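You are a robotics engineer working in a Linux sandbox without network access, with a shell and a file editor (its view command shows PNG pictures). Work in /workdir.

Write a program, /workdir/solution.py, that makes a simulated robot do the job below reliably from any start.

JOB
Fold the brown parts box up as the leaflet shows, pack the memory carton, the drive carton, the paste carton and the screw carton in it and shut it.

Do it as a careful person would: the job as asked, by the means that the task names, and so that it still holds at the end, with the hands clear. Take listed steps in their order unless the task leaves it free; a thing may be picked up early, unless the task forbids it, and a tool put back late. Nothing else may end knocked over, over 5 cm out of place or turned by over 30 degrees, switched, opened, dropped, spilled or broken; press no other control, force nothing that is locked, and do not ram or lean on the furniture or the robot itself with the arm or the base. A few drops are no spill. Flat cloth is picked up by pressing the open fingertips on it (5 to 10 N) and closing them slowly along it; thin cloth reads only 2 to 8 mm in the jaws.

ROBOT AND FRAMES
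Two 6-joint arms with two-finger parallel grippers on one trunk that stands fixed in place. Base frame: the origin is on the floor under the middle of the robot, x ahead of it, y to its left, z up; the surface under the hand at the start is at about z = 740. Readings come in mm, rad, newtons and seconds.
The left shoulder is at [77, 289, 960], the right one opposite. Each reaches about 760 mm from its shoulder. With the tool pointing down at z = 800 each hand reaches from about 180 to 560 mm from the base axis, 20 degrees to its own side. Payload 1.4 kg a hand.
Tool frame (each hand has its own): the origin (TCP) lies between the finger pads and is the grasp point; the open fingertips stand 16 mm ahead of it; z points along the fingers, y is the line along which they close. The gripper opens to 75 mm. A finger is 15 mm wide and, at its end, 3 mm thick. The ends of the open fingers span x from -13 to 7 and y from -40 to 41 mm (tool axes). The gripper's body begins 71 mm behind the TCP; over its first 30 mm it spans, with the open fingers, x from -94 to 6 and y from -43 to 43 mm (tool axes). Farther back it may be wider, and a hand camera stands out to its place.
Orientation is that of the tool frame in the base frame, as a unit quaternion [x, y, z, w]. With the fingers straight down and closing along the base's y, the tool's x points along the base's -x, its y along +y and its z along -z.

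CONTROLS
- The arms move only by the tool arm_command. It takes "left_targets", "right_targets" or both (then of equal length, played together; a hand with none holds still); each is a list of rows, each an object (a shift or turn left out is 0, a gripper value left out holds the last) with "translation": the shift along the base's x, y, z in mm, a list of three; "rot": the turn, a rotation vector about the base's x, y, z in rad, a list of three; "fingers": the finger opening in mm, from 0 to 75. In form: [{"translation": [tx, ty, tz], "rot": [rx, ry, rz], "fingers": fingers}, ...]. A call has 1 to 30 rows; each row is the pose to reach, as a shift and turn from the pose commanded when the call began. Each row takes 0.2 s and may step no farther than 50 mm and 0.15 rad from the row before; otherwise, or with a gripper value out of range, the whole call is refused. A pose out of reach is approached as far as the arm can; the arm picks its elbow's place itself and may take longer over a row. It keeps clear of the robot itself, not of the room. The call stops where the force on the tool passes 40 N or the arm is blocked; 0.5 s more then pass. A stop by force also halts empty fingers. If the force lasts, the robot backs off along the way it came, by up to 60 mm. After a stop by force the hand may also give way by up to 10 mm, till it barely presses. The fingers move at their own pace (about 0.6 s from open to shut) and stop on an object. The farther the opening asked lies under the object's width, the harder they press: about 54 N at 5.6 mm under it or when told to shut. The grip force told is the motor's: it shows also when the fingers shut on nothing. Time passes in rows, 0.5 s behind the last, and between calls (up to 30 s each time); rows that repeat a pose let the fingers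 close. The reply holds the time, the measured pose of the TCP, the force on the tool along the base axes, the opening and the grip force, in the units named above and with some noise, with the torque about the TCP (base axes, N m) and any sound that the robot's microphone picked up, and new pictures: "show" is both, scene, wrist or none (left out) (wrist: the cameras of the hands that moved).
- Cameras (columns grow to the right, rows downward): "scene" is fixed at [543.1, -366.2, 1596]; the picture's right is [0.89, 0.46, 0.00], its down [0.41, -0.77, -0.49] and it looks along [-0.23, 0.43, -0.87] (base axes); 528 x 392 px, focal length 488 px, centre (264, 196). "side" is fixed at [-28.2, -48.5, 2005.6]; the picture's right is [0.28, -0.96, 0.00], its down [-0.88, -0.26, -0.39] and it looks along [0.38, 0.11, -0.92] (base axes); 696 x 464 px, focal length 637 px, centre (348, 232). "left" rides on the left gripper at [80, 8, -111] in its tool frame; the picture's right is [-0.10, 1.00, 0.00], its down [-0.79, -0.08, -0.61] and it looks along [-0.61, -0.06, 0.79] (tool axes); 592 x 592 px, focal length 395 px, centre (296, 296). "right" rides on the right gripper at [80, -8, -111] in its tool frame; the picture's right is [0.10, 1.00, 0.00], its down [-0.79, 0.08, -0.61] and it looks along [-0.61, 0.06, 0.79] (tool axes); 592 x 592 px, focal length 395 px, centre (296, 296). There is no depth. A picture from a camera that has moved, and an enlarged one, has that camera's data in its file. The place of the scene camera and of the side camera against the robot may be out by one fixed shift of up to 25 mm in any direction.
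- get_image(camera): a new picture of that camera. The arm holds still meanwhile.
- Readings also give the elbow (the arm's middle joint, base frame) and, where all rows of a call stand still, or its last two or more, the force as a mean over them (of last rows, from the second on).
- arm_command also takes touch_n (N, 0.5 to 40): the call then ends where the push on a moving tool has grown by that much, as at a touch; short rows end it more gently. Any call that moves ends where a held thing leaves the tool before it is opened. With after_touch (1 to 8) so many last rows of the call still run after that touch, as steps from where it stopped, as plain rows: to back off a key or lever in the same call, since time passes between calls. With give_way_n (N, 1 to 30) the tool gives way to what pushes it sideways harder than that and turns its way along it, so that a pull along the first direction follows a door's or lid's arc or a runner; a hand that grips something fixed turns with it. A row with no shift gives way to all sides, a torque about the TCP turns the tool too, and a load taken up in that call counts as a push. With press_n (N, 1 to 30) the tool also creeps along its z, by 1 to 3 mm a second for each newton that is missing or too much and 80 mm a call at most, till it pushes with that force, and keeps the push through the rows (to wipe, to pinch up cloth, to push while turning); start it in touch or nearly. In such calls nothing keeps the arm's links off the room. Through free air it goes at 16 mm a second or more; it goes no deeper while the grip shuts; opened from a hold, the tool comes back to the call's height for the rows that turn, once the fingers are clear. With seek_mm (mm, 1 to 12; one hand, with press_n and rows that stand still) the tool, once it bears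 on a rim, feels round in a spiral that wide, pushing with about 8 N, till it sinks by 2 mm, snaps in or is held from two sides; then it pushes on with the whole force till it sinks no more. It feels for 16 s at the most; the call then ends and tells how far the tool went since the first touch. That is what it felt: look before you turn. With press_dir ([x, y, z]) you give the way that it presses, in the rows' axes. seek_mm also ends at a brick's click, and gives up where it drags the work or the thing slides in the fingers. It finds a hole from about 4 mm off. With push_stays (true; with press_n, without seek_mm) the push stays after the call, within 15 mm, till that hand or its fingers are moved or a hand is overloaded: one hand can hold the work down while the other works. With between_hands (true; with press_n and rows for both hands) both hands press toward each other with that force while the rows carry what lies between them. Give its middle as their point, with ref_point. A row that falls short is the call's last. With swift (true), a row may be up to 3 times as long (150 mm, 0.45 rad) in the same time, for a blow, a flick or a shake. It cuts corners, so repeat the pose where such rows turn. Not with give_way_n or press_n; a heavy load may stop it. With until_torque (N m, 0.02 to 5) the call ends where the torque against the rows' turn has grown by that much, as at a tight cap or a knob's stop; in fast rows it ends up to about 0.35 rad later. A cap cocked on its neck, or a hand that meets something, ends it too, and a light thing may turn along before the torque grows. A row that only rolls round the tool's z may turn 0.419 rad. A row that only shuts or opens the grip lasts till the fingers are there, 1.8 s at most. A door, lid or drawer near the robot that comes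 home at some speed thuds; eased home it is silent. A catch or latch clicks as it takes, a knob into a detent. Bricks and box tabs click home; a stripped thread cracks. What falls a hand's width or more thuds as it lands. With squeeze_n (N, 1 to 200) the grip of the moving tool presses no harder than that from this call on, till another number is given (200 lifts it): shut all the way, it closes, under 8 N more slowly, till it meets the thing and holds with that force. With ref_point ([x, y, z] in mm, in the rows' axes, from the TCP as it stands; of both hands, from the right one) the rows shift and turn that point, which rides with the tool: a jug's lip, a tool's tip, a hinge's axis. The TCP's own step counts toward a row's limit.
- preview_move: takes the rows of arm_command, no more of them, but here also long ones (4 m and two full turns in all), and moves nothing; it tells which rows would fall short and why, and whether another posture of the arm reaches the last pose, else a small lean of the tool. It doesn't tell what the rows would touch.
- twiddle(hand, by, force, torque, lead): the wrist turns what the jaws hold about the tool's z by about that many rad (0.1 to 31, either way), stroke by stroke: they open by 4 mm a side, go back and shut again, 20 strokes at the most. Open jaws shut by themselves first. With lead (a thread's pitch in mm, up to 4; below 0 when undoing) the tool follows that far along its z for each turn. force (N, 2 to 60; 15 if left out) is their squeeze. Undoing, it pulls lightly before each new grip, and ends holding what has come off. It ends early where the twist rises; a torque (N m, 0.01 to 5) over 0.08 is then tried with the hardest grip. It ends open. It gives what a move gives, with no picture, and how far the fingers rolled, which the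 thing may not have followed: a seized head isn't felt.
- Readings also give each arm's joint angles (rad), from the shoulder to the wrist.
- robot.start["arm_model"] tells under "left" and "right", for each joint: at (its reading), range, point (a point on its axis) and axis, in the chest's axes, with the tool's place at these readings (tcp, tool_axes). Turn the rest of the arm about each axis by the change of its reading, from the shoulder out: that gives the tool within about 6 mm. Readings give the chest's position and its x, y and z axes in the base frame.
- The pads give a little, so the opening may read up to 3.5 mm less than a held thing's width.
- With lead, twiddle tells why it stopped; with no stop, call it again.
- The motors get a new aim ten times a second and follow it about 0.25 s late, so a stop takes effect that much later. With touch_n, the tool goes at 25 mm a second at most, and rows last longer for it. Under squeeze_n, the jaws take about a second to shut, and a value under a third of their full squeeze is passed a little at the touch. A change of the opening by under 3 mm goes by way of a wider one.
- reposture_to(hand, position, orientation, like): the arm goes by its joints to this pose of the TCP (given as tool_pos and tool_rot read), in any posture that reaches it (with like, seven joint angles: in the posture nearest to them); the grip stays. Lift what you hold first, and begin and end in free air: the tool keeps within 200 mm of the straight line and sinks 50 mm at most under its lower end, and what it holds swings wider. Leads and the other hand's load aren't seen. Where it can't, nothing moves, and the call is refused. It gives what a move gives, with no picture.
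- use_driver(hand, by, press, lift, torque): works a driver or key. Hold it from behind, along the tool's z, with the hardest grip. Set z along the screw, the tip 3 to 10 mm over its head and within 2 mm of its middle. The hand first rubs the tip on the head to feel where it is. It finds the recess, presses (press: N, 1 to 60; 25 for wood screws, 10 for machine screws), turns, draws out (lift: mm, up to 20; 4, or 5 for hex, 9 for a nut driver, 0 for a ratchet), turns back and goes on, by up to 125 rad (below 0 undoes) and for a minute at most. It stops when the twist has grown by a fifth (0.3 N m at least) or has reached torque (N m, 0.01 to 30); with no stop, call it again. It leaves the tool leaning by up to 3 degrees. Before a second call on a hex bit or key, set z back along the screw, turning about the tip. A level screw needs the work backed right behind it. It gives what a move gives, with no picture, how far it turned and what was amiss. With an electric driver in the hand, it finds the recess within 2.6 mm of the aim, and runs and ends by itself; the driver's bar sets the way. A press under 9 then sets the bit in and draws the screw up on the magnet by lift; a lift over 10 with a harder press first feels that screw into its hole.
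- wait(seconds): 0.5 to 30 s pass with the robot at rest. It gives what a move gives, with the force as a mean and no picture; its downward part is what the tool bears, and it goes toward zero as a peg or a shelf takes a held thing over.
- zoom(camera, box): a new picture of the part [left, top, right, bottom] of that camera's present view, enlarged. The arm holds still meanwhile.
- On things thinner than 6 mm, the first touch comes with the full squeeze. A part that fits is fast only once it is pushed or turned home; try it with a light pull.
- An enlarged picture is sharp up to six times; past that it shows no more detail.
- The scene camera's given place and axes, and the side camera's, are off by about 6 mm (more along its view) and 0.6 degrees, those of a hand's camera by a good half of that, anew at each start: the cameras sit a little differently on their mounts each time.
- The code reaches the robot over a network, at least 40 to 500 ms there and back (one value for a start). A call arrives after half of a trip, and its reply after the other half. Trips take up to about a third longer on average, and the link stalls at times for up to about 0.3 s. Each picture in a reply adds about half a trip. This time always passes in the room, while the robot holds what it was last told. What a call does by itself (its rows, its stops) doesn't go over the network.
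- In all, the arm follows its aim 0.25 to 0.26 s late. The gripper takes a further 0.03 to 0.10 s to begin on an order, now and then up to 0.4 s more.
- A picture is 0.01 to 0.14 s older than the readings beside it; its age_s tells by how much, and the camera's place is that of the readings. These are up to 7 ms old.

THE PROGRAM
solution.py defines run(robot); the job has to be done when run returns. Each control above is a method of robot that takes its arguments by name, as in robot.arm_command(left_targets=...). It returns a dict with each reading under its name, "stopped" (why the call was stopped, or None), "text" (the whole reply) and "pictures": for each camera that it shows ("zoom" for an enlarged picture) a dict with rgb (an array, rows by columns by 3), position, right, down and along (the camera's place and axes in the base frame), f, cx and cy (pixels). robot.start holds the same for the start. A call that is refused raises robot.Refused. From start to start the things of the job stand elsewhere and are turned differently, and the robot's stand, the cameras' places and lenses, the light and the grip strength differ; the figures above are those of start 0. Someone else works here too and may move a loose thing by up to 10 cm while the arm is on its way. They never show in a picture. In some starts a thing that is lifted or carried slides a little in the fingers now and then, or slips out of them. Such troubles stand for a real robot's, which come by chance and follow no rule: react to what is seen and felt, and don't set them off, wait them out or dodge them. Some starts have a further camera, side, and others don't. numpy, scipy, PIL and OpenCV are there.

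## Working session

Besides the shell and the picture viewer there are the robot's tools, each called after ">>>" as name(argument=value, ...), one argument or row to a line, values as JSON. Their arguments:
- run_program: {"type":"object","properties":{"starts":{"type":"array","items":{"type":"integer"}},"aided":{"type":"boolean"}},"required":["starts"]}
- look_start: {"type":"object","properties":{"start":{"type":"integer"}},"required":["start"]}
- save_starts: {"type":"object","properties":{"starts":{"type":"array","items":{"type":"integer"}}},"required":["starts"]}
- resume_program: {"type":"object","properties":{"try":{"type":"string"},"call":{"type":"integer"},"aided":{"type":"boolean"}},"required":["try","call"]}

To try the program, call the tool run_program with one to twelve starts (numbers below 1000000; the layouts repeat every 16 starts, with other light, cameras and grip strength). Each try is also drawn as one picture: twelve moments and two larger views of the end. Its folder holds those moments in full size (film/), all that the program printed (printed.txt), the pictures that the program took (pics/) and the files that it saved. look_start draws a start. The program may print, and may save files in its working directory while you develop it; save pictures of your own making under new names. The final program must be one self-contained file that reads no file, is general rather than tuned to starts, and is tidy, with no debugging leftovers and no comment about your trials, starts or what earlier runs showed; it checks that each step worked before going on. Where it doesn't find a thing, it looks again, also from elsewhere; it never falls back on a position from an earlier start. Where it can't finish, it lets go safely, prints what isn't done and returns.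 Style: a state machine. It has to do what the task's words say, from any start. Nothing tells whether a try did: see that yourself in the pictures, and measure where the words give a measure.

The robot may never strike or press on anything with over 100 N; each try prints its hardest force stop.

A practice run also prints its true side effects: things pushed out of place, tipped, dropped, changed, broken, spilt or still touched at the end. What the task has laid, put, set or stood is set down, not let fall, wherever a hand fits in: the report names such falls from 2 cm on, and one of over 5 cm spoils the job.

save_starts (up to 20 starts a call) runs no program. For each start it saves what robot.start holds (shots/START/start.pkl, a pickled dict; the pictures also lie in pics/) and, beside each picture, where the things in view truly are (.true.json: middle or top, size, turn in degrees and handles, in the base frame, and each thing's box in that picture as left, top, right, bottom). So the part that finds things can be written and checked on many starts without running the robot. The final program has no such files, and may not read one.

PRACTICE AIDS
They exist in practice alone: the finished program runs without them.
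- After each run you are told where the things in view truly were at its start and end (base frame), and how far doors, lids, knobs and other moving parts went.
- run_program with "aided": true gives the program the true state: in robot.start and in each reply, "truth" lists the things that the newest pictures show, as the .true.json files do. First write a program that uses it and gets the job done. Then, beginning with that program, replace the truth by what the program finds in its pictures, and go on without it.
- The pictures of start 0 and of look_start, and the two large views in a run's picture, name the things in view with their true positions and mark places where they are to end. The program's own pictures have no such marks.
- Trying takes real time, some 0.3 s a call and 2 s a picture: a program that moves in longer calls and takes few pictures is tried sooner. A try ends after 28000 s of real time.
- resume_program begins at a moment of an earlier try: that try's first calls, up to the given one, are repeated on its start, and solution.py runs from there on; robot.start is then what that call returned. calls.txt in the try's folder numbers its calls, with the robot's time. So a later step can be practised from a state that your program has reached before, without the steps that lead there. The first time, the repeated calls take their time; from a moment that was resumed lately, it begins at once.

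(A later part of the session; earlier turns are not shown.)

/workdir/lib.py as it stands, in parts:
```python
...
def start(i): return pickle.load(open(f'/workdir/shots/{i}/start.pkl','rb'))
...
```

```bash
cd /workdir; cat src/d_box.py src/f_eyes.py
```

```text
# ---------------------------------------------------------------- the box

CARD = 3.0  # thickness of the board


def mirrored(half):
    return half + [(-u, v) for u, v in reversed(half)]


def die_cut():
    """The panels as name: (parent, point on the crease, axis that folds it up, outline).

    The box frame has its origin under the middle of the floor, x toward the right side and
    y toward the lid.
    """
    panels = {
        "floor": (None, None, None, mirrored([(86.7, -71.5), (86.7, 71.5)])),
        "front wall": ("floor", (0, -71.5), -X, mirrored([(86.2, -120.5), (86.2, -71.5)])),
        "wall top": ("front wall", (0, -120.5), -X, mirrored([(82.5, -127.5), (82.5, -120.5)])),
        "inner wall": ("wall top", (0, -127.5), -X, mirrored(
            [(29, -172.7), (31, -175.8), (63, -175.8), (65, -172.7), (80.5, -172.7), (82.5, -127.5)])),
        "back wall": ("floor", (0, 71.5), X, mirrored([(86.4, 71.5), (86.4, 121)])),
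        "lid": ("back wall", (0, 121), X, mirrored([(81.5, 121), (81.5, 253)])),
        "lid flap": ("lid", (0, 253), X, mirrored([(76.5, 253), (65.5, 294)])),
    }
    for side, s in (("left", -1), ("right", 1)):
        ear = [(89.5, 68), (134, 68), (134, 104.5), (123.5, 125), (89.5, 125)]
        wing = [(81.5, 128), (92, 131), (101, 138.5), (113, 153), (122.5, 173), (122.5, 231), (81.5, 246)]
        for name, parent, crease, axis, outline in (
                ("side", "floor", (86.7, 0), -s * Y, [(86.7, -68), (135.5, -68), (135.5, 68), (86.7, 68)]),
                ("front ear", side + " side", (0, -68), -X, [(u, -v) for u, v in reversed(ear)]),
                ("back ear", side + " side", (0, 68), X, ear),
                ("lid wing", "lid", (81.5, 0), -s * Y, wing)):
            panels[f"{side} {name}"] = (parent, (s * crease[0], crease[1]), axis,
                                        [(s * u, v) for u, v in outline[::s]])
    return panels


PANELS = die_cut()
SLOTS = [[(a, -62), (b, -62), (b, -66.5), (a, -66.5)] for a, b in ((29, 65.5), (-65.5, -29))]


def cut_edges(spacing=4.0):
    """Points along the blank's cut edges: place, outward normal and panel of each."""
    points, normals, owners = [], [], []
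    for name, (_, _, _, outline) in PANELS.items():
        creases = [(vec(*at), axis[:2]) for other, (parent, at, axis, _) in PANELS.items()
                   if parent and name in (other, parent)]
        for ring in [outline] + (SLOTS if name == "floor" else []):
            for a, b in zip(np.array(ring, float), np.roll(np.array(ring, float), -1, 0)):
                length, along = np.linalg.norm(b - a), unit(b - a)
                out = vec(along[1], -along[0])
                if length < 8 or any(abs(out @ axis) + abs((a - at) @ out) < 0.01 for at, axis in creases):
                    continue
                for distance in np.linspace(3, length - 3, max(2, int(length / spacing))):
                    points.append((*(a + distance * along), 0))
                    normals.append((*out, 0))
                    owners.append(name)
    return np.array(points), np.array(normals), np.array(owners)


EDGE_POINTS, EDGE_NORMALS, EDGE_OWNERS = cut_edges()


def panel_poses(angles):
    """For each panel, the pose that takes its points on the flat blank into the box frame."""
    poses = {"floor": np.eye(4)}
    for name, (parent, crease, axis, _) in PANELS.items():
        if parent:
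            fold = from_rotvec(axis * np.radians(angles.get(name, 0.0)))
            poses[name] = poses[parent] @ about((*crease, CARD / 2), fold)
    return poses


def panel_map():
    """A picture of the flat blank, at two cells to the mm, that holds each panel's number."""
    picture = np.full((1024, 600), -1, np.int8)
    for number, (_, _, _, outline) in enumerate(PANELS.values()):
        cv2.fillPoly(picture, [np.round(2 * np.array(outline) + (300, 400)).astype(np.int32)], number)
    return picture


PANEL_MAP = panel_map()


def panel_at(points):
    """The numbers of the panels under points of the flat blank, or -1."""
    return PANEL_MAP[np.clip(2 * points[..., 1] + 400.5, 0, 1023).astype(int),
                     np.clip(2 * points[..., 0] + 300.5, 0, 599).astype(int)]


def on_panel(name, points):
    return panel_at(points) == list(PANELS).index(name)


class Box:
    """Where the box is (x, y, yaw), and how far each of its creases is bent."""

    def __init__(self):
        self.place = None
        self.angles = {name: 0.0 for name in PANELS if name != "floor"}

    @property
    def pose(self):
        return on_table(*self.place)

    def corners(self):
        """For each panel, the corners of its outline in the box frame."""
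        return {name: apply(panel, [(u, v, CARD / 2) for u, v in PANELS[name][3]])
                for name, panel in panel_poses(self.angles).items()}

    def clearance(self, side):
        """The height at which a hand passes over the box. The right one stays in front of the lid."""
        return max(75.0, *(corners[:, 2].max() + 24 for name, corners in self.corners().items()
                           if side == "left" or "lid" not in name))


def match_blank(view, centre, reach, yaws, cell=4.0):
    """Where the flat blank's outline fits a picture best: (score, x, y, yaw)."""
    half = int(330 / cell)
    span = np.arange(-half - int(reach / cell), half + int(reach / cell) + 1) * cell
    brown, seen = view.from_above(view.brown, centre[0] + span, centre[1] + span, TABLE_Z + CARD)
    brown = cv2.GaussianBlur(np.clip(brown, -0.1, 0.3), (0, 0), 1.5)
    seen = cv2.erode(seen.astype(np.uint8), np.ones((5, 5), np.uint8))
    slope = np.dstack([cv2.Sobel(brown, cv2.CV_32F, 1, 0), cv2.Sobel(brown, cv2.CV_32F, 0, 1)])
    slope *= seen[..., None]
    best = (-np.inf,)
    for yaw in yaws:
        shape = np.zeros((2 * half + 1,) * 2, np.float32)
        for _, _, _, outline in PANELS.values():
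            corners = np.array(outline) @ turn(Z, yaw)[:2, :2].T / cell + half
            cv2.fillPoly(shape, [np.round(corners).astype(np.int32)], 1.0)
        pattern = np.dstack([cv2.Sobel(shape, cv2.CV_32F, 1, 0), cv2.Sobel(shape, cv2.CV_32F, 0, 1)])
        _, score, _, (column, row) = cv2.minMaxLoc(cv2.matchTemplate(slope, pattern, cv2.TM_CCORR))
        best = max(best, (score, centre[0] + span[column + half], centre[1] + span[row + half], yaw))
    return best


def sight_blank(view, guess, searches=(24, 16, 12, 8, 6, 4, 4)):
    """Fit the flat blank's edges. Returns its pose in the camera's frame, the weight matrix of
    that pose (for a nudge of the camera) and how many edge points agree with it."""
    seen = inverse(view.pose) @ guess
    for search in searches:
        points = EDGE_POINTS.copy()
        points[((inverse(seen)[:3, 3] - points) * EDGE_NORMALS).sum(1) < 0, 2] = CARD
        local = apply(seen, points)
        pixels, depth = view.project_local(local)
        along = view.project_local(apply(seen, points + np.cross(EDGE_NORMALS, Z)))[0] - pixels
        across = unit(np.c_[along[:, 1], -along[:, 0]])
        steps = np.arange(-search - 1, search + 1.1, 0.5)
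        profile = view.sample(view.brown, pixels[:, None] + steps[:, None] * across[:, None])
        drop, steps = profile[:, :-4] - profile[:, 4:], steps[2:-2]
        pick = (drop * (1 - 0.4 * np.abs(steps) / search)).argmax(1)
        found = pixels + across * steps[pick, None]
        use = ((depth > 30) & (drop[np.arange(len(pick)), pick] > 0.06)
               & (view.sample(view.clear, found, cv2.BORDER_CONSTANT) > 0))
        if use.sum() < 20:
            return seen, np.zeros((6, 6)), 0

        def misses(six):
            moved = view.project_local(apply(nudge(six), local[use]))[0]
            return ((moved - found[use]) * across[use]).sum(1)

        six = np.zeros(6)
        for _ in range(5):
            miss, slope = jacobian(misses, six)
            weighted = slope.T / (1 + (6 * miss / search) ** 2)
            six -= np.linalg.solve(weighted @ slope + 0.02 * np.eye(6), weighted @ miss)
        seen = nudge(six) @ seen
    good = np.abs(miss) < 1.2
    spread = 4 * np.linalg.inv(slope[good].T @ slope[good] + 1e-4 * np.eye(6))
    spread += np.diag(vec(0.8, 0.8, 0.8, 0.2, 0.2, 0.2) ** 2)
    return seen, np.linalg.cholesky(np.linalg.inv(spread)).T, int(good.sum())


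def finger_peaks(width):
    """The points of the two fingers that stand highest in the hand's picture."""
    return block((4.5,), (-width / 2 - 2, width / 2 + 2), (17.0,))


def sight_fingers(arm, views):
    """The rays to the open fingers' peaks, which stay dark in all pictures, or None."""
    light = np.max([view.smooth[..., 0] for view in views], axis=0)
    view, peaks = views[0], []
    expected = view.project_local(apply(inverse(arm.mount), finger_peaks(arm.width)))[0]
    for pixel in expected:
        corner = np.round(pixel - (45, 40)).astype(int)
        patch = light[corner[1]:corner[1] + 85, corner[0]:corner[0] + 90]
        behind, finger = np.median(patch[:40]), np.percentile(patch[-12:], 6)
        dark = (patch < 0.45 * behind + 0.55 * finger).astype(np.uint8)
        _, labels, stats, _ = cv2.connectedComponentsWithStats(dark)
        if behind < 1.4 * finger or len(stats) < 2:
            return None
        rows, columns = np.nonzero(labels == 1 + stats[1:, cv2.CC_STAT_AREA].argmax())
        peaks.append(corner + vec(columns[rows <= rows.min() + 2].mean(), rows.min() - 0.5))
    shifts = peaks - expected
    if np.abs(shifts).max() > 34 or (np.abs(shifts[0] - shifts[1]) > (36, 7)).any():
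        return None
    return (peaks - view.centre) / view.f


def calibrate(arms, sightings, fingers, place):
    """Find both arms' errors from what the hands saw. Returns the flat blank's place, and how
    far each sighting is from agreeing with it."""
    count = len(Arm.SPREAD)

    def split(x):
        return {side: x[3 + i * count:3 + (i + 1) * count] * Arm.SPREAD for i, side in enumerate(HANDS)}

    def misses(x):
        errors, blank, out = split(x), on_table(*x[:3]), [x[3:], (x[:3] - place) / 100]
        for side, arm in arms.items():
            out.append((arm.true_pose(arm.joints(arm.home), errors[side]) - arm.home)[:3, 3] / 5)
        for side, width, rays in fingers:
            peaks = apply(inverse(arms[side].mount @ nudge(errors[side][9:15])), finger_peaks(width))
            out.append((peaks[:, :2] / peaks[:, 2:] - rays).ravel() / vec(0.002, 0.005, 0.002, 0.005))
        for side, q, seen, weight in sightings:
            arm, error = arms[side], errors[side]
            gap = inverse(arm.true_pose(q, error) @ arm.mount @ nudge(error[9:15])) @ blank @ inverse(seen)
            out.append(weight @ np.r_[gap[:3, 3], np.degrees(cv2.Rodrigues(gap[:3, :3])[0].ravel())])
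        return np.concatenate(out)

    x = np.concatenate([place] + [arms[side].errors / Arm.SPREAD for side in HANDS])
    first = len(x) + 6 + 4 * len(fingers)
    for tolerance in (100, 10, 4, 4):
        miss, slope = jacobian(misses, x)
        size = np.linalg.norm(miss[first:].reshape(-1, 6), axis=1)
        weighted = slope.T * np.r_[np.ones(first), np.repeat(1 / (1 + (size / tolerance) ** 2), 6)]
        x = x - np.linalg.solve(weighted @ slope, weighted @ miss)
    for side, errors in split(x).items():
        arms[side].errors = errors
    return x[:3], size


# ---------------------------------------------------------------- looking

def view_pose(target, toward, tilt, distance):
    """A tool pose whose camera sees a point, clear of the fingers, along a heading and tilt."""
    sight = level(toward) * sind(tilt) - Z * cosd(tilt)
    return tip_at(target - distance * sight, attitude(toward, tilt - 20, toward), (80, 0, -111))


class Eyes:
    """Finds the arms' errors, and keeps track of the box."""

    # Places over the flat blank, and attitudes, from which each hand looks at it.
    STATIONS = {
        "left": (((-90, 20, 200), (0, 0, 0)), ((-20, 30, 150), (-70, 0, 0)), ((0, -50, 110), (-20, 25, -60)),
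                 ((-40, 60, 150), (50, 0, 0)), ((10, 90, 110), (10, 25, 20)), ((0, -40, 70), (-60, 10, 180)),
                 ((-70, -40, 70), (-80, 15, -90))),
        "right": (((-70, -100, 150), (30, 15, 60)), ((0, -130, 110), (90, 15, 90)), ((-30, -60, 110), (0, 30, 70)),
                  ((20, -60, 120), (60, 35, 50)), ((-70, -100, 80), (70, 15, 0)), ((30, -110, 80), (140, 25, 70))),
    }
    LOOKOUTS = {"left": view_pose(vec(415, 160, TABLE_Z), -42, 37, 420),
                "right": view_pose(vec(415, 130, TABLE_Z), 68, 52, 500)}

    def __init__(self, rig, box):
        self.rig, self.box = rig, box

    def retire(self, side):
        """Bring a hand to its lookout, which is out of the other hand's way."""
        if np.abs(self.rig.arms[side].aim - self.LOOKOUTS[side]).max() > 3:
            self.rig.travel(side, self.LOOKOUTS[side], 0, self.box.clearance(side))

    def calibrate(self, count):
        """Look at the flat blank from that many stations a hand, and from the lookouts."""
        rig, box = self.rig, self.box
        sightings, fingers = [], []

        def sight(side, search):
            view, arm = rig.hand_view(side), rig.arms[side]
            guess = match_blank(view, box.place, 70, box.place[2] + np.arange(-10, 11, 2))[1:] if search else box.place
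            seen, weight, agreeing = sight_blank(view, on_table(*guess))
            if agreeing > 80:
                sightings.append((side, arm.joints(arm.reading), seen, weight))
            box.place, self.misfits = calibrate(rig.arms, sightings, fingers, box.place)
            return view

        for side, arm in rig.arms.items():
            views = []
            for point, angles in self.STATIONS[side][:count]:
                station = box.pose @ tip_at(point, attitude(*angles))
                for share in np.arange(0, 0.7, 0.1):
                    nearer = blend(station, self.LOOKOUTS[side], share)
                    if arm.room(nearer) > 0.03:
                        rig.travel(side, nearer, 75)
                        views.append(sight(side, len(views) < 2))
                        break
            rays = sight_fingers(arm, views)
            if rays is not None:
                fingers.append((side, arm.width, rays))
            self.retire(side)
            sight(side, False)
        return len(fingers) == 2 and (self.misfits < 6).sum() > 1.6 * count

    def find_blank(self):
        for side in HANDS[::-1]:
            self.retire(side)
        self.box.place = vec(*match_blank(self.rig.hand_view("left"), (430, 200), 200, range(-45, 46, 3))[1:])

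    def confirm_box(self, side):
        pass
```

```bash
cd /workdir; cat src/g_fold.py src/i_job.py
```

```text
# ---------------------------------------------------------------- folding

# How a panel is bent on the table: a point on its crease, the heading and distance of its edge,
# the lean of the folding hand, where the other hand holds down, and the angle, force and seconds
# of the last press. Card springs back by about two fifths, so it is bent far past upright.
Crease = namedtuple("Crease", "point outward width lean hold angle force seconds")
CREASES = {
    "left side": Crease((-86.7, 32), 180, 48.8, 30, (30, -50), 148, 19, 7),
    "right side": Crease((86.7, 42), 0, 48.8, -30, (-30, -50), 146, 16, 7),
    "front wall": Crease((0, -71.5), -90, 101.0, -28, (0, 52), 70, 1, 3),
    "inner wall": Crease((0, -130.5), -90, 42.2, *[None] * 5),
    "left lid wing": Crease((-81.5, 210), 180, 41.0, 25, (10, 148), 163, 8, 6),
    "right lid wing": Crease((81.5, 212), 0, 41.0, -28, (-40, 150), 163, 8, 6),
    "lid flap": Crease((0, 253), 90, 41.0, 0, (0, 160), 100, 5, 2),
}
FROM_FRONT = attitude(20, 45, 79)
FROM_BACK = attitude(-90, 35, -90)
OVER_FRONT_WALL = astride(-90, -1, -28)
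FLAT_FROM_FRONT = attitude(20, 55, 90)
FULL_GRIP = 200


def gripper_cloud(width):
    """Points along the edges of a gripper's solids."""
    return np.concatenate([np.linspace(solid[i], solid[k], int(np.linalg.norm(solid[i] - solid[k]) / 3) + 2)
                           for solid in gripper_solids(width)
                           for i in range(8) for k in range(i) if i ^ k in (1, 2, 4)])


SHUT_GRIPPER = gripper_cloud(0)


class Folder:
    """The hand movements that fold and shut the box. Points and forces are in the box frame."""

    def __init__(self, rig, box, eyes):
        self.rig, self.box, self.eyes = rig, box, eyes

    def at(self, point, rot, spot=FINGERTIPS):
        return self.box.pose @ tip_at(point, rot, spot)

    def push(self, side, point, rot, force, spot=FINGERTIPS):
        return self.rig.arms[side].pushing(self.at(point, rot, spot), self.box.pose[:3, :3] @ force, spot)

    def push_face(self, side, name, angles, point, rot, force, gap=0.0):
        """Shut fingers, their tips near a point, push on the outside of a panel that stands upright."""
        panel = panel_poses(angles)[name]
        cloud = apply(inverse(panel) @ tip_at(point, rot), SHUT_GRIPPER)
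        inward = panel[:3, 2] * (1, 1, 0)
        depth = cloud[on_panel(name, cloud), 2].max()
        return self.push(side, point - inward * (depth + gap), rot, inward * force)

    def reached(self, side, spot=FINGERTIPS):
        return apply(inverse(self.box.pose) @ self.rig.arms[side].actual, spot)

    def travel(self, side, target, opening):
        self.rig.travel(side, target, opening, self.box.clearance(side))

    def approach(self, side, target, opening):
        """Travel to a pose, but make sure that the box is still there before coming down."""
        rise = TABLE_Z + self.box.clearance(side) - apply(target, FINGERTIPS)[2]
        self.travel(side, self.rig.raised(side, target, max(rise, 0.0)), opening)
        self.eyes.confirm_box(OTHER[side])
        self.rig.move({side: [target]})

    @contextmanager
    def holding(self, side, point, rot, force):
        """One hand holds the card down while the other works."""
        point = vec(*point, CARD)
        self.approach(side, self.at(point + 6 * Z, rot), 0)
        self.rig.move({side: [self.at(point, rot), self.push(side, point, rot, -3 * Z),
                              self.push(side, point - Z, rot, -force * Z)]}, step=10)
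        yield
        self.eyes.retire(OTHER[side])
        self.rig.move({side: [self.at(point - Z, rot), self.at(point + 15 * Z, rot)]}, step=12)

    def slide(self, goal):
        """Drag the flat blank to a place under the left hand's open fingertips."""
        rig, arm = self.rig, self.rig.arms["left"]
        point, rot = vec(0, 20, CARD), attitude(-15 - self.box.place[2] / 2, 12, -15)
        self.approach("left", self.at(point + 10 * Z, rot), 70)
        rig.move({"left": [self.push("left", point - Z, rot, -8 * Z)]}, step=5)
        end = aim = on_table(*goal) @ inverse(self.box.pose) @ arm.actual
        for _ in range(2):
            rig.move({"left": [arm.pushing(aim, -8 * Z)]}, step=10, swing=3)
            aim = pose((end - arm.actual)[:3, 3] * (1, 1, 0)) @ aim
        self.box.place = vec(*goal)
        rig.lift("left", 15)

    def pry(self, name):
        """Raise a flat panel's edge a little: one finger presses beside its crease while the other
        squeezes its edge, and the hand rolls."""
        rig, arm, crease = self.rig, self.rig.arms["left"], CREASES[name]
        outward, opening = level(crease.outward), crease.width + 8
        point = vec(*crease.point, 2.5) - 6 * outward

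        def stance(camera):
            rot = astride(crease.outward, camera, 0, np.degrees(2.5 / opening))
            return rot, -np.sign(rot[:, 1] @ outward)

        rot, inner = max(map(stance, (-1, 1)), key=lambda s: arm.room(self.at(point + outward * opening / 2, s[0])))
        spot = (0, inner * (opening / 2 + 1.5), TIP)
        self.approach("left", self.at(point + 8 * Z, rot, spot), opening)
        rig.move({"left": [self.push("left", point, rot, -force * Z, spot) for force in (2, 25)]}, step=6)
        rig.move({"left": [crease.width - 8]}, squeeze_n=14)
        if arm.width > crease.width - 3:
            spot, gripping = (0, inner * (arm.width / 2 + 3), TIP), arm.actual
            axis = self.box.pose[:3, :3] @ np.cross(outward, Z)
            rig.move({"left": [arm.pushing(about(apply(gripping, spot), turn(axis, angle)) @ gripping, -25 * Z, spot)
                               for angle in np.linspace(0, 29, 10)[1:]]})
            rig.wait(3)
        rig.move({"left": [opening + 4]}, squeeze_n=FULL_GRIP)
        rig.lift("left", 15)

    def stroke(self, side, name, rot):
        """Bend a panel over with the pad of the outer finger, hold it there and let it back."""
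        rig, crease = self.rig, CREASES[name]
        outward, hinge, opening = level(crease.outward), vec(*crease.point, CARD / 2), 56
        spot = (-5 * np.sign(crease.lean), np.sign(rot[:, 1] @ outward) * opening / 2, TIP)

        def arc(angle, force=None, beyond=0.0):
            radial = outward * cosd(angle) + Z * sind(angle)
            onward = Z * cosd(angle) - outward * sind(angle)
            radius = crease.width - np.interp(angle, (45, 90), (0, 9)) + beyond
            if force is None:
                load = onward * 120 / crease.width - radial * np.interp(angle, (20, 45, 80), (4.5, 2.5, 0))
            else:
                load = force * (onward + radial * np.interp(angle, (110, 140), (0, 0.2)))
            return self.push(side, hinge + radius * radial - onward * CARD / 2, rot, load, spot)

        begin = self.box.angles[name]
        if begin < 40:
            edge = hinge * (1, 1, 0) + outward * crease.width * cosd(begin)
            self.travel(side, self.at(edge + 7 * outward + 8 * Z, rot, spot), opening)
            rig.move({side: [self.at(edge + 7 * outward, rot, spot),
                             self.push(side, edge + 7 * outward - 4 * Z, rot, -4 * Z, spot)]}, step=6)
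            edge[2] = np.clip(self.reached(side, spot)[2], -6, 4)
            rig.move({side: [self.push(side, edge, rot, -5 * Z - 4.5 * outward, spot)]}, step=8)
            rig.move({side: [self.push(side, edge + 5 * Z, rot, -4.5 * outward, spot)]}, step=2.5)
            begin = 10
        else:
            self.travel(side, arc(begin - 25, 0, 8), opening)
        way = [arc(angle) for angle in np.arange(begin, crease.angle - 8, 10)]
        rig.move({side: way + [arc(crease.angle, crease.force)]}, step=12)
        rig.wait(crease.seconds)
        free = max(0.55 * crease.angle - 15, 15)
        rig.move({side: [arc(crease.angle - 10, 0.3 * crease.force)]
                  + [arc(angle, 0) for angle in np.linspace(crease.angle - 22, free + 5, 4)] + [arc(free, 0, 10)]},
                 step=16)

    def raise_panel(self, name):
        if self.box.angles[name] < 4:
            self.pry(name)
        else:
            with self.holding("right", CREASES[name].hold, FROM_FRONT, 25):
                self.stroke("left", name, astride(CREASES[name].outward, 1, CREASES[name].lean, 6))

    def fold_ear(self, name):
        """Push an ear round, low down, until it nearly meets its side wall."""
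        side, rot, distance = {"left back ear": ("left", attitude(60, 25, -75), 42),
                               "right back ear": ("left", attitude(75, 30, -85), 48),
                               "left front ear": ("right", attitude(-40, 32, 90), 42),
                               "right front ear": ("right", attitude(-60, 25, 60), 48)}[name]
        wall = PANELS[name][0]
        corner = np.sign(PANELS[name][3][0]) * (97.7, 68 + distance)

        def pushing(angle, force=0.0, gap=0.0):
            angles = {wall: 86, name: angle}
            point = apply(panel_poses(angles)[name], (*corner, 0))
            point[2] = np.interp(angle, (40, 90), (11, 21))
            return self.push_face(side, name, angles, point, rot, force, gap)

        hold = ("right", (-30, -50), FROM_FRONT, 22) if side == "left" else ("left", (0, 52), FROM_BACK, 22)
        begin = self.box.angles[name]
        with self.holding(*hold):
            self.travel(side, pushing(max(begin, -20) - 5, 0, 10), 0)
            if begin < 20:
                self.rig.move({side: [pushing(angle, 1) for angle in (0, 15, 35)]}, step=8, rest=8)
                begin = 20
            self.rig.move({side: [pushing(begin)] + [pushing(angle, 0.8) for angle in np.linspace(begin + 15, 160, 9)]},
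                          step=14)
            self.rig.wait(4)
            self.rig.move({side: [pushing(angle) for angle in (135, 110, 85, 60)]}, step=20)

    def raise_front_wall(self):
        """Set the side walls upright, so that the front wall passes their ears, and crease it."""
        with self.holding("left", CREASES["front wall"].hold, FROM_BACK, 22):
            for name, spot, rot in (("right side", (124.7, -60, 0), attitude(-70, 32, 68)),
                                    ("left side", (-124.7, -50, 0), attitude(-40, 32, 90))):
                clear, upright = (self.push_face("right", name, {name: angle}, apply(panel_poses({name: angle})[name], spot),
                                                 rot, force, gap) for angle, force, gap in ((78, 0, 8), (93, 1.5, 0)))
                self.travel("right", clear, 0)
                self.rig.move({"right": [upright, upright, upright, clear]}, step=5)
            if self.box.angles["front wall"] < 20:
                self.stroke("right", "front wall", astride(-90, -1, CREASES["front wall"].lean, 6))

    def roll_front_wall(self):
        """Roll the front wall over the ears and pinch it flat, then drive its tabs into the slots."""
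        rig, rot, opening = self.rig, OVER_FRONT_WALL, 50
        spot = (3, np.sign(rot[1, 1]) * (opening / 2 + 1.5), TIP)
        push = partial(self.push, "right")

        def rolling(wall, curl, gap=0.0):
            panel = panel_poses({"front wall": wall, "wall top": curl / 2, "inner wall": curl / 2})["inner wall"]
            edge, face, top = apply(panel, ((0, -172.7, 0), (0, -161.5, 0), (0, -124, CARD / 2)))
            share = np.interp(wall + curl, (70, 110), (0, 1))
            point = (1 - share) * (edge - (0, 4 + gap, 12)) + share * face
            ahead = 0 if gap else np.interp(curl, (0, 50, 90, 140), (1.5, 2, 1, -1))
            moment = np.interp(curl, (0, 48, 180), (24, 155, 303))
            lever = point - top
            down = 0 if curl < 45 else np.clip((moment - ahead * lever[2]) / max(lever[1], 20), 0, 14)
            return push(point, rot, vec(0, ahead, -down), spot)

        stages = ((30, 8), (45, 15), (60, 22), (75, 32), (84, 45), (86, 55), (87, 70), (87, 85), (88, 100),
                  (88, 115), (89, 135))
        with self.holding("left", CREASES["front wall"].hold, FROM_BACK, 22):
            if self.box.angles["front wall"] < 80:
                self.travel("right", rolling(20, 0, 8), opening)
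                rig.move({"right": [rolling(*stage) for stage in stages[:6]]}, step=14)
                rig.move({"right": [rolling(*stage) for stage in stages[6:]]}, step=8)
                rig.move({"right": [(push((0, -57, 22), rot, vec(0, 1, -5)), 36),
                                    (push((0, -62, 12), rot, vec(0, 1, -2)), 24)]}, step=4)
                for width in (19, 16, 13, 10, 7, 0):
                    rig.move({"right": [(push((0, max(width, 10) / 2 - 73, 12), rot, Y), width)]}, step=4, rest=2)
                rig.move({"right": [26, 26, self.at((0, -68, 24), rot)]}, step=10)
            else:
                self.travel("right", self.at((0, -68, 24), rot), 26)
            rig.move({"right": [0]}, squeeze_n=12)
            rig.move({"right": [push((0, -68, 14), rot, -22 * Z)]}, step=3, rest=2)
            rig.move({"right": [self.at((0, -68, 16), rot), 26, 26]}, squeeze_n=FULL_GRIP)

    def carry(self, goal):
        """Slide the box to a place by its locked front wall."""
        grip = tip_at((0, -68, 24), astride(-90, -1, -22))
        self.approach("right", self.box.pose @ grip, 30)
        self.rig.move({"right": [0]}, squeeze_n=30)
        places = np.linspace(self.box.place, goal, 8)[1:]
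        self.box.place = vec(*goal)
        self.rig.move({"right": [on_table(*place) @ grip for place in places]}, step=15, swing=5)
        self.rig.move({"right": [30, 30]}, squeeze_n=FULL_GRIP)
        self.rig.lift("right", 45)

    def lift_by_wing(self):
        """Pinch the lid's left wing and pull lid and back wall up by it."""
        rig = self.rig

        def pulling(angle, lean, force, tension):
            wing = panel_poses({"back wall": angle, "left lid wing": 97})["left lid wing"]
            point = apply(wing, (-101.5, 208, CARD / 2))
            radial = unit((point - (0, 71.5, 0)) * (0, 1, 1))
            return self.push("left", point, turn(wing[:3, 1], 7) @ attitude(-90, lean, 90),
                             force * np.cross(X, radial) + tension * radial, (0, 0, 10))

        self.travel("left", pulling(self.box.angles["back wall"], -15, 0, 0), 28)
        rig.move({"left": [0]}, squeeze_n=12)
        rig.move({"left": [pulling(12 + 14 * k, 4 * k - 12, 1 + k / 4, 2) for k in range(5)]}, step=14)
        rig.wait(3)
        rig.move({"left": [pulling(52, 0, 1, 0), pulling(35, -5, 0, 0)]}, step=14)
        rig.move({"left": [28, 28, rig.arms["left"].aim @ pose(-45 * Z)]}, squeeze_n=FULL_GRIP)

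    def raise_back_wall(self):
        """Bring the back wall upright and hold it there, pushing on the lid from behind."""
        def pushing(wall, lid, distance, lean, force):
            panel = panel_poses({"back wall": wall, "lid": lid})["lid"]
            return self.push("left", apply(panel, (0, 121 + distance, -2)), attitude(-10, lean, -85),
                             panel[:3, 2] * force)

        with self.holding("right", (-22, -12), attitude(0, 29, 100), 20):
            if self.box.angles["back wall"] < 18:
                self.lift_by_wing()
                return
            self.travel("left", self.at((0, 256, 62), attitude(-10, 22, -85)), 0)
            self.rig.move({"left": [pushing(*stage) for stage in (
                (19, 0, 112, 33, 0), (30, 3, 113, 40, 0.5), (42, 14, 114, 45, 1), (56, 25, 116, 45, 1.5),
                (70, 31, 118, 45, 1.5), (82, 36, 119, 45, 1.8), (92, 40, 120, 45, 2))]}, step=15)
            self.rig.wait(5)
            self.box.angles.update({"back wall": 48, "lid": 20})
            self.rig.move({"left": [pushing(75, 32, 118, 45, 0), pushing(55, 22, 116, 45, 0), pushing(40, 14, 116, 40, 0),
                                    self.at((0, 225, 120), attitude(-10, 20, -85))]}, step=15)

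    def straddling(self, wall, lid, lean, force, backing=0.0, distance=68):
        """The open left hand: one fingertip presses on the lid, the other backs the back wall."""
        panel = panel_poses({"back wall": wall, "lid": lid})["lid"]
        target = self.push("left", apply(panel, (0, 121 + distance, 0)), attitude(0, lean, -90),
                           panel[:3, 2] * force, (0, -38.5, TIP))
        return self.rig.arms["left"].pushing(target, -backing * self.box.pose[:3, 1], (0, 37.5, 8))

    def lower_lid(self):
        """Swing the lid over till its wings are in, with the right hand as a stop for the box."""
        def stop(force, gap=0.0):
            return self.push("right", (0, -75 - gap, 42), FLAT_FROM_FRONT, force * Y)

        self.approach("right", stop(0, 8), 0)
        self.travel("left", self.at((0, 225, 120), attitude(0, 20, -90)), 0)
        stages = ((30, 14, 50, 0, 0, 62), (48, 20, 52, 0.5, 0, 63), (66, 30, 52, 1.3, 0, 66), (80, 38, 50, 2),
                  (90, 44, 48, 2.5), (90, 54, 43, 2.7), (90, 65, 31, 3))
        self.rig.move({"left": [(self.straddling(*stage), 75) for stage in stages],
                       "right": [stop(force) for force in (0, 0.8, 1.3, 1.7, 1.8, 1.2, 0.3)] + [stop(0, 30)]}, step=12)

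    def tuck_flap(self):
        """Bend the flap in with the right hand while both hands bring the lid down."""
        def bending(lid, flap, force, gap=0.0):
            panel = panel_poses({"back wall": 90, "lid": lid, "lid flap": flap})["lid flap"]
            load = panel[:3, 2] * force
            return (self.straddling(90, lid, 96 - lid, 2, load[1] - 0.7),
                    self.push("right", apply(panel, (0, 280, -2 - gap)), FLAT_FROM_FRONT, load))

        self.rig.move({"right": [self.at((0, -105, 100), FLAT_FROM_FRONT), bending(65, 55, 0, 6)[1]]})
        for stages in (((65, 60, 1), (66, 80, 4), (67, 106, 7)), ((72, 105, 6.5), (77, 103, 5.5), (80, 98, 3), (81, 95, 0))):
            self.rig.move(dict(zip(HANDS, zip(*(bending(*stage) for stage in stages)))), step=8)
        self.rig.move({"right": [self.at((0, -85, 80), FLAT_FROM_FRONT)]})

    def press_lid(self):
        rot = attitude(20, 35, 90)
        self.rig.move({"right": [self.at((0, -85, 100), rot), self.at((0, -45, 95), rot)]})
        self.rig.move({"right": [self.push("right", (0, -45, 53), rot, -4 * Z)]}, step=6)
        self.rig.lift("left", 40)
        self.rig.wait(10)
        self.rig.lift("right", 40)

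    def shut(self):
        self.lower_lid()
        self.tuck_flap()
        self.press_lid()


# ---------------------------------------------------------------- the job

# A state acts, and looks again, until its goal is reached or its tries are used up.
State = namedtuple("State", "goal reached act tries")


class Job:
    """The state machine."""

    def __init__(self, robot):
        self.rig, self.box = Rig(robot), Box()
        self.eyes = Eyes(self.rig, self.box)
        self.folder = Folder(self.rig, self.box, self.eyes)
        self.surveyed = self.calibrated = False
        self.current = 0

    def states(self):
        folder = self.folder

        def bend(goal, name, least, act, tries=4):
            return State(goal.format(name), lambda: self.box.angles[name] >= least, act, tries)

        def move(goal, y, act):
            return State(goal, lambda: self.lies_at(y), lambda: act((self.work_x, y, 0)), 5)

        return [
            State("find the things", lambda: self.surveyed, self.survey, 3),
            move("lay the blank straight", FOLD_Y, folder.slide),
            State("measure the hands against the blank", lambda: self.calibrated, self.calibrate, 3),
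            *(bend("loosen the {}", name, 5, partial(folder.pry, name))
              for name in ("inner wall", "left side", "right side")),
            *(bend("raise the {}", name, 85, partial(folder.raise_panel, name), 6) for name in ("left side", "right side")),
            *(bend("fold in the {}", f"{side} {end} ear", least, partial(folder.fold_ear, f"{side} {end} ear"))
              for end, least in (("back", 78), ("front", 85)) for side in HANDS),
            bend("raise the {}", "front wall", 15, folder.raise_front_wall),
            State("lock the inner wall", lambda: self.box.angles["front wall"] > 82 and "click" in self.rig.heard,
                  folder.roll_front_wall, 4),
            move("bring the lid into reach", PACK_Y, folder.carry),
            *(bend("loosen the {}", name, 5, partial(folder.pry, name))
              for name in ("left lid wing", "right lid wing", "lid flap")),
            *(bend("crease the {}", name, least, partial(folder.raise_panel, name), 6)
              for name, least in (("left lid wing", 90), ("right lid wing", 90), ("lid flap", 45))),
            bend("raise the {}", "back wall", 39, folder.raise_back_wall, 5),
            bend("shut the {}", "lid", 85, folder.shut),
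        ]

    def survey(self):
        self.eyes.find_blank()
        self.eyes.calibrate(3)
        self.surveyed = True

    def calibrate(self):
        self.calibrated = self.eyes.calibrate(7)

    def lies_at(self, y):
        return bool((np.abs(self.box.place - (self.work_x, y, 0)) < (8, 12, 3)).all())

    def let_go(self):
        """Open whatever grips, ease off and rise."""
        for side, arm in self.rig.arms.items():
            if arm.width > 1.5:
                self.rig.move({side: [(arm.actual, min(75, arm.width + 12))]}, rest=2, squeeze_n=FULL_GRIP)
            self.rig.lift(side, 15)

    def attempt(self, state):
        try:
            state.act()
        except (Trouble, self.rig.robot.Refused) as trouble:
            print(f"While trying to {state.goal}: {trouble}")
            self.let_go()
        self.eyes.look()

    def run(self):
        states = self.states()
        while self.current < len(states):
            state, tries = states[self.current], 0
            while not state.reached():
                if tries == state.tries:
                    print("Not done: " + ", ".join(state.goal for state in states[self.current:]))
                    return
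                self.attempt(state)
                tries += 1
            self.current += 1
        print("The box is folded, packed and shut.")


FOLD_Y, PACK_Y = 160.0, 50.0


def run(robot):
    Job(robot).run()
```

```bash
cd /workdir; cat src/dev.py exp/aid.py dry.py go.sh build.sh show.sh
```

```text
# ---- development helpers
import pickle, base64, traceback, time
from scipy.optimize import nnls
np.set_printoptions(precision=1, suppress=True, linewidth=200)
LOG=open('log.txt','w')
def log(*a): print(*a,file=LOG,flush=True)
SHORT={'left side':'LS','right side':'RS','left front ear':'LF','right front ear':'RF','left back ear':'LB','right back ear':'RB','front wall':'FW','wall top':'WT','inner wall':'IW','back wall':'BW','lid':'LID','lid flap':'FL','left lid wing':'LW','right lid wing':'RW'}
def _cyl(a,b,r):
    z=unit(b-a);x=unit(np.cross(z,[.3,.5,.8]));y=np.cross(z,x);t=np.arange(10)*36
    c=r*(cosd(t)[:,None]*x+sind(t)[:,None]*y); return np.r_[a+c,b+c]
def _solids(a,q,w):
    P,T=a.skeleton(q); g=gripper_solids(w); n=vec(math.sin(q[0]),math.cos(q[0]),0); d=unit(P[3]-P[2]); x5=-np.cross(n,d); p5=P[3]+39.5*x5
    return {'f1':apply(T,np.concatenate(g[:4])),'f2':apply(T,np.concatenate(g[4:8])),'body':apply(T,g[9]),
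     'mot':_cyl(apply(T,(-44.5,0,-82)),apply(T,(-44.5,0,-190)),29),'j5':_cyl(p5-5*x5,p5+55*x5,32),'j4':_cyl(P[2]-35*n,P[2]+35*n,31),
     'br':np.r_[_cyl(p5-5*x5,p5+20*x5,30),_cyl(P[2]-30*n,P[2]+30*n,25)],'fore':_cyl(P[1],P[2],36),'cam':_cyl(apply(T,(-15,0,-112)),apply(T,(95,0,-118)),12)}
def _dist(A,B):
    M=np.r_[np.c_[A.T,-B.T],[np.r_[np.ones(len(A)),np.zeros(len(B))]*1e4],[np.r_[np.zeros(len(A)),np.ones(len(B))]*1e4]]; c=A.mean(0); M[:3,:len(A)]-=c[:,None]; M[:3,len(A):]+=c[:,None]
    return nnls(M,vec(0,0,0,1e4,1e4))[1]
def _gap(SA,SB):
    c=sorted((np.linalg.norm(A[:,None]-B[None],axis=2).min()-(100 if 'fore' in (a,b) else 0),a,b) for a,A in SA.items() for b,B in SB.items())[:24]
    return min((round(_dist(SA[a],SB[b])),a,b) for _,a,b in c)
def _felt(a,cmd,rd):
    q=a.joints(rd); w=1/vec(1,1.2,1,.1,.1,.05)
    return np.linalg.lstsq(a.slopes(q,FINGERTIPS).T/1000*w[:,None],(a.joints(cmd)-q)*a.STIFFNESS*w*vec(1,1,1,1,1,1),rcond=None)[0]
def _i(v): return '('+','.join(f'{x:.0f}' for x in v)+')'
def _f(v): return '('+','.join(f'{x:.1f}' for x in v)+')'
class Spy:
    def __init__(s,robot): s.r=robot; s.start=robot.start; s.Refused=robot.Refused; s.n=0; s.truth={}; s.rig=None; s.box=None; s.quiet=False; s.fresh=set()
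    def __getattr__(s,name):
        def call(**kw):
            r=getattr(s.r,name)(**kw); s.n+=1; s.last=r
            if name=='arm_command':
                for h in HANDS:
                    if h+'_targets' in kw and s.rig and not s.quiet:
                        a=s.rig.arms[h]; w=kw[h+'_targets'][-1]; c=pose(a.commanded[:3,3]+w['translation'],from_rotvec(w['rot'])@a.commanded[:3,:3])
                        rd=pose(r[h+'_tool_pos'],Rotation.from_quat(r[h+'_tool_rot']).as_matrix())
                        t=apply(a.true_pose(a.joints(rd)),(0,0,TIP))
                        if s.box: t=apply(inverse(s.box()),t)
                        log(f" #{s.n} {r['clock']:.0f}s {h[0]} tip{_f(t)} lag{_i(rd[:3,3]-c[:3,3])} F{_i(r[h+'_force'])} g{r[h+'_grip_width']}/{r[h+'_grip_force']:.0f}")
                for l in r['text'].split('\n'):
                    if not l.startswith(('clock','left_','right_','chest','left joints','right joints','hardest','stops so')): log(f'   !#{s.n}',l[:170])
            if r.get('pictures') and r.get('truth'):
                for t in r['truth']: s.truth[t['name'].replace('brown parts box ','')]=t; s.fresh.add(t['name'].replace('brown parts box ',''))
                now={t['name'][16:]:t['now'] for t in r['truth'] if 'now' in t}
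                if not s.quiet: log(f' #{s.n} T',*[f"{v}={now[k]:.0f}" for k,v in SHORT.items() if abs(now.get(k,0))>1.5],*[_i(t['centre']+[t['yaw'],t['tilt']]) for t in r['truth'] if t['name']=='brown parts box'])
            return r
        return call
    def peek(s,cam,c,P,size):
        d=np.asarray(P,float)-c['position']; z=d@c['along']
        x=c['cx']+c['f']*(d@c['right'])/z; y=c['cy']+c['f']*(d@c['down'])/z; w=size*c['f']/z/2; hh=w*c['cy']/c['cx']
        r=s.zoom(camera=cam,box=[max(0,int(x-w)),max(0,int(y-hh)),int(min(2*c['cx'],x+w)),int(min(2*c['cy'],y+hh))])
        cv2.imwrite(f'p{s.n:03d}.jpg',r['pictures']['zoom']['rgb'][...,::-1]); return r
def save_state(job,spy):
    import zlib
    seen={}
    def plain(o):
        if o is spy: return ('spy',)
        if type(o).__name__ in globals() and hasattr(o,'__dict__'):
            if id(o) in seen: return ('ref',id(o))
            seen[id(o)]=1; return ('obj',type(o).__name__,id(o),{k:plain(v) for k,v in o.__dict__.items() if not callable(v)})
        return {k:plain(v) for k,v in o.items()} if isinstance(o,dict) else [plain(v) for v in o] if isinstance(o,list) else o
    open(f'state_{spy.n}.pkl','wb').write(zlib.compress(pickle.dumps((plain(job),spy.n,spy.truth))))
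def load_state(spy):
    import zlib
    made={}
    def build(o):
        if isinstance(o,tuple) and o and isinstance(o[0],str):
            if o[0]=='spy': return spy
            if o[0]=='ref': return made[o[1]]
            if o[0]=='obj':
                x=made[o[2]]=object.__new__(globals()[o[1]]); x.__dict__.update({k:build(v) for k,v in o[3].items()}); return x
        return {k:build(v) for k,v in o.items()} if isinstance(o,dict) else [build(v) for v in o] if isinstance(o,list) else o
    d,spy.n,spy.truth=pickle.loads(zlib.decompress(base64.b64decode(STATE))); job=build(d); spy.rig=job.rig
    return job
def keep(spy,tag,views,**more):
    D=[dict(jpg=cv2.imencode('.jpg',v.rgb,[1,96,cv2.IMWRITE_JPEG_SAMPLING_FACTOR,cv2.IMWRITE_JPEG_SAMPLING_FACTOR_444])[1],clear=cv2.imencode('.png',v.clear)[1],pose=v.pose,f=v.f,centre=v.centre,side=v.side) for v in views]
    pickle.dump(dict(views=D,truth=dict(spy.truth),fresh=set(spy.fresh),**more),open(f'd_{spy.n:04d}_{tag}.pkl','wb'))
def true_box(spy):
    t=spy.truth; b=t['brown parts box']
    a=[np.array(x['axis']) for k,x in t.items() if k in spy.fresh and k in('front wall','back wall','lid','wall top','lid flap','inner wall')]
    return vec(*b['centre'][:2],heading(a[0]*np.sign(a[0][0])) if a else b['yaw']),{k:t[k]['now'] for k in SHORT if k in t}
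def show(ang): return ' '.join(f'{v}={ang[k]:.0f}' for k,v in SHORT.items() if abs(ang.get(k,0))>2)
def run(robot):
    spy=Spy(robot); spy.quiet=True
    if STATE: j=load_state(spy)
    else: j=Job(spy); spy.rig=j.rig
    spy.box=lambda:j.box.pose
    def look(e):
        for h in HANDS[::-1]: e.retire(h)
        spy.fresh=set(); V=[e.rig.hand_view(h) for h in HANDS]+[e.rig.scene_view(apply(e.box.pose,(0,50,0)),420)]
        for k in SHORT:
            if k not in spy.fresh and (k in j.goal or 'lid' in k and 'back wall' in j.goal): e.rig.scene_view(apply(e.box.pose,e.box.corners()[k].mean(0)),160)
        p,ang=true_box(spy)
        if j.current<3 and 'lay' not in j.goal: j.off=apply(on_table(0,0,-p[2]),(*(e.box.place-p)[:2],0))*(1,1,0)+(e.box.place-p)*Z; log('off',j.off,e.misfits,*[a.errors for a in e.rig.arms.values()])
        p=p+turn(Z,p[2])@j.off
        keep(spy,'box',V,before=(e.box.place.copy(),dict(e.box.angles)),place=p,angles=ang,goal=j.goal)
        e.box.place=p; e.box.angles.update(ang); log(f"#{spy.n} {spy.last['clock']:.0f}s",j.goal,'->',p,show(ang))
        if j.current==0:
            V=[]
            for P in (view_pose(vec(400,-70,740),45,28,420),view_pose(vec(600,-110,740),20,38,430)):
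                e.rig.travel('right',P); V.append(e.rig.hand_view('right'))
            e.retire('right'); V.append(e.rig.scene_view()); keep(spy,'table',V,place=p)
            j.work_x=395 if p[0]<445 else 435
    Eyes.look=look
    att=Job.attempt
    def attempt(s,state):
        if STOP and STOP in state.goal: raise StopIteration
        s.goal=state.goal; spy.quiet=not(LOUD and LOUD in state.goal); att(s,state); save_state(s,spy)
    Job.attempt=attempt
    globals()['print']=lambda *a,**k: __import__('builtins').print(*a,file=LOG,flush=True)
    try: j.run()
    except StopIteration: pass
    except Exception: log(traceback.format_exc())
"""dry run of the folding moves on a kinematic mock: reach errors and small arm gaps"""
from lib import *
import sys,traceback
class Mock:
    Refused=Exception; rig=None; n=0; tag=''; worst={}
    def reply(s,**kw):
        r={'clock':0,'stopped':None,'text':'clock'}; s.n+=1
        P={h:[(pose(a.commanded[:3,3]+t['translation'],from_rotvec(t['rot'])@a.commanded[:3,:3]),t['fingers']) for t in kw.get(h+'_targets',[])] or [(a.commanded,a.opening)] for h,a in s.rig.arms.items()}
        n=max(map(len,P.values())); W=s.worst.setdefault(s.tag,[(999,),9,999,0])
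        for k in list(range(0,n,2))+[n-1]:
            S=[]
            for h,a in s.rig.arms.items():
                p,w=P[h][min(k,len(P[h])-1)]; S.append(_solids(a,a.joints(p),w)); W[1]=min(W[1],round(a.room(p),3)); W[2]=min(W[2],round(min(v[:,2].min() for q,v in S[-1].items() if q[0]!='f')-740))
            W[0]=min(W[0],_gap(*S))
        W[3]+=n
        for h in HANDS:
            c,w=P[h][-1]; r.update({h+'_tool_pos':c[:3,3],h+'_tool_rot':Rotation.from_matrix(c[:3,:3]).as_quat(),h+'_force':[0,0,0],h+'_grip_width':w+(10 if kw.get('squeeze_n')==14 else 0),h+'_grip_force':0})
        return r
    arm_command=zoom=wait=get_image=reply
def go(place,seed):
    m=Mock(); m.worst={}; m.start=start(4); rig=m.rig=Rig(m); box=Box(); eyes=Eyes(rig,box); eyes.confirm_box=lambda s:0; f=Folder(rig,box,eyes); box.place=vec(*place)
    if seed:
        for a in rig.arms.values(): a.errors=np.random.default_rng(seed).normal(size=18).clip(-2,2)*Arm.SPREAD; a.errors[6:9]=0; a.errors[6:9]=(a.home-a.true_pose(a.joints(a.home)))[:3,3]
    def do(tag,act,**ang):
        m.tag=tag
        try: act(); eyes.retire('right'); eyes.retire('left')
        except Trouble as e: print('   !!',tag,e,[x.lineno for x in traceback.extract_tb(e.__traceback__) if 'fold' in x.filename]); eyes.retire('right'); eyes.retire('left')
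        box.angles.update({k.replace('_',' '):v for k,v in ang.items()})
    do('start',lambda:0); do('slide',lambda:f.slide(place))
    for n in ('inner wall','left side','right side'): do('pry '+n,lambda:f.pry(n),**{n:10})
    for n in ('left side','right side'): do(n,lambda:f.raise_panel(n),**{n:88})
    for n in ('left back ear','right back ear','left front ear','right front ear'): do(n,lambda:f.fold_ear(n),**{n:90})
    do('FW',f.raise_front_wall,front_wall=27); do('roll',f.roll_front_wall,front_wall=90,wall_top=81,inner_wall=98)
    do('carry',lambda:f.carry((place[0],50,0)))
    for n in ('left lid wing','right lid wing','lid flap'): do('pry '+n,lambda:f.pry(n),**{n:10})
    for n in ('left lid wing','right lid wing','lid flap'): do(n,lambda:f.raise_panel(n),**{n:58 if 'flap' in n else 96})
    do('lift',f.raise_back_wall,back_wall=28); do('BW',f.raise_back_wall); do('shut',f.shut)
    print(place,seed,'calls',m.n,'rows',sum(w[3] for w in m.worst.values()))
    for t,w in m.worst.items():
        if w[0][0]<42 or w[1]<0.03: print('   ',t,w[0],'room',w[1],'low',w[2])
if __name__=='__main__':
    for p,s in eval(sys.argv[1]) if len(sys.argv)>1 else (((395,160,0),0),((435,160,0),0)): go(p,s)
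#!/bin/bash
# [STOP=goal] [LOUD=goal] go.sh [runPrefix stateN]
cd /workdir; (echo "STOP='$STOP'; LOUD='$LOUD'"; cat exp/aid.py) > exp/x.py; ./build.sh exp/x.py ${1:+$(ls runs/$1*/state_$2.pkl)}
#!/bin/bash
# build.sh experiment.py [state.pkl]
cd /workdir
cat src/[a-z]_*.py src/dev.py > solution.py
if [ -n "$2" ]; then echo "STATE='$(base64 -w0 $2)'" >> solution.py; else echo "STATE=None" >> solution.py; fi
cat $1 >> solution.py
python3 -m py_compile solution.py
#!/bin/bash
cd /workdir; rm -f pics/m.png; R=${3:-$(ls -d runs/* | tail -1)}; cat $R/log.txt | cut -c1-220 | uniq; python3 mont.py ${1:-3} ${2:-480} $R/p[0-9]*.jpg
```

```bash
cd /workdir; cat lib.py lay.py mont.py; time python3 dry.py "[((395,150,0),0),((428,150,0),0)]"; python3 - <<'E'
from lib import *
s=start(4)
print(np.array(s['arm_model']['left']['range']))
E
```

```text
import glob,pickle
for _f_ in sorted(glob.glob('/workdir/src/[a-z]_*.py'))+['/workdir/src/dev.py']: exec(compile(open(_f_).read().replace("open('log.txt','w')","__import__('sys').stdout"),_f_,'exec'))
def start(i): return pickle.load(open(f'/workdir/shots/{i}/start.pkl','rb'))
__all__=[k for k in globals() if not k.startswith('__')]
from lib import *
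import json
ims=[]
for i in range(16):
    s=start(i); T={}
    for f in glob.glob(f'shots/{i}/pics/*.true.json'):
        for t in json.load(open(f))['things']:
            if 'centre' in t and 'moves' not in t: T[t['name']]=t
    print(i,*[f"{k.split()[-1][:3] if 'carton' not in k else k[:3]}({t['centre'][0]:.0f},{t['centre'][1]:.0f}"+(f",{t['yaw']:.0f})" if 'box' in k else ')') for k,t in sorted(T.items()) if 'thumb' not in k])
    out=None
    for c in ('scene','right','left'):
        p=s['pictures'][c]; v=View(p,camera_pose(p),c if c!='scene' else None); v.hide_robot({h:Arm(h,s) for h in HANDS})
        im,ok=v.from_above(v.rgb,np.arange(180,800,2.5),np.arange(-380,620,2.5),740)
        if out is None: out=im*ok[...,None]; have=ok
        else: out[ok&~have]=im[ok&~have]; have=have|ok
    o=np.ascontiguousarray(out.transpose(1,0,2)[::-1,::-1,::-1])
    for x in (300,400,500,600): cv2.line(o,(0,int((800-x)/2.5)),(400,int((800-x)/2.5)),(0,160,0))
    cv2.line(o,(248,0),(248,300),(0,160,0)); cv2.putText(o,str(i),(3,14),0,.5,(0,255,255)); ims.append(o)
cv2.imwrite('pics/m.png',np.vstack([np.hstack(ims[k:k+4]) for k in range(0,16,4)]))
import sys
from PIL import Image, ImageDraw
def mont(files,out,cols=2,w=None):
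    ims=[Image.open(f).convert('RGB') for f in files]
    if w: ims=[i.resize((w,int(i.height*w/i.width))) for i in ims]
    W=max(i.width for i in ims);H=max(i.height for i in ims)
    rows=(len(ims)+cols-1)//cols
    M=Image.new('RGB',(W*cols,H*rows))
    for k,i in enumerate(ims):
        ImageDraw.Draw(i).text((3,3),files[k].split('/')[-1],fill=(255,255,0))
        M.paste(i,(k%cols*W,k//cols*H))
    M.save(out)
if __name__=='__main__':
    mont(sys.argv[3:],'pics/m.png',int(sys.argv[1]),int(sys.argv[2]) or None)
(395, 150, 0) 0 calls 253 rows 2017
    roll (35, 'f1', 'body') room 0.394 low 47
    shut (35, 'f1', 'body') room 0.19 low 52
(428, 150, 0) 0 calls 253 rows 2036
    roll (35, 'f1', 'body') room 0.394 low 47
    shut (35, 'f1', 'body') room 0.128 low 52
[[-2.6  3. ]
 [-1.5  2.1]
 [ 0.   0. ]
 [ 0.   3.1]
 [-1.5  1.5]
 [ 0.   3.1]
 [-2.1  2.1]]
real	0m19.770s
user	0m16.702s
sys	0m0.169s
```

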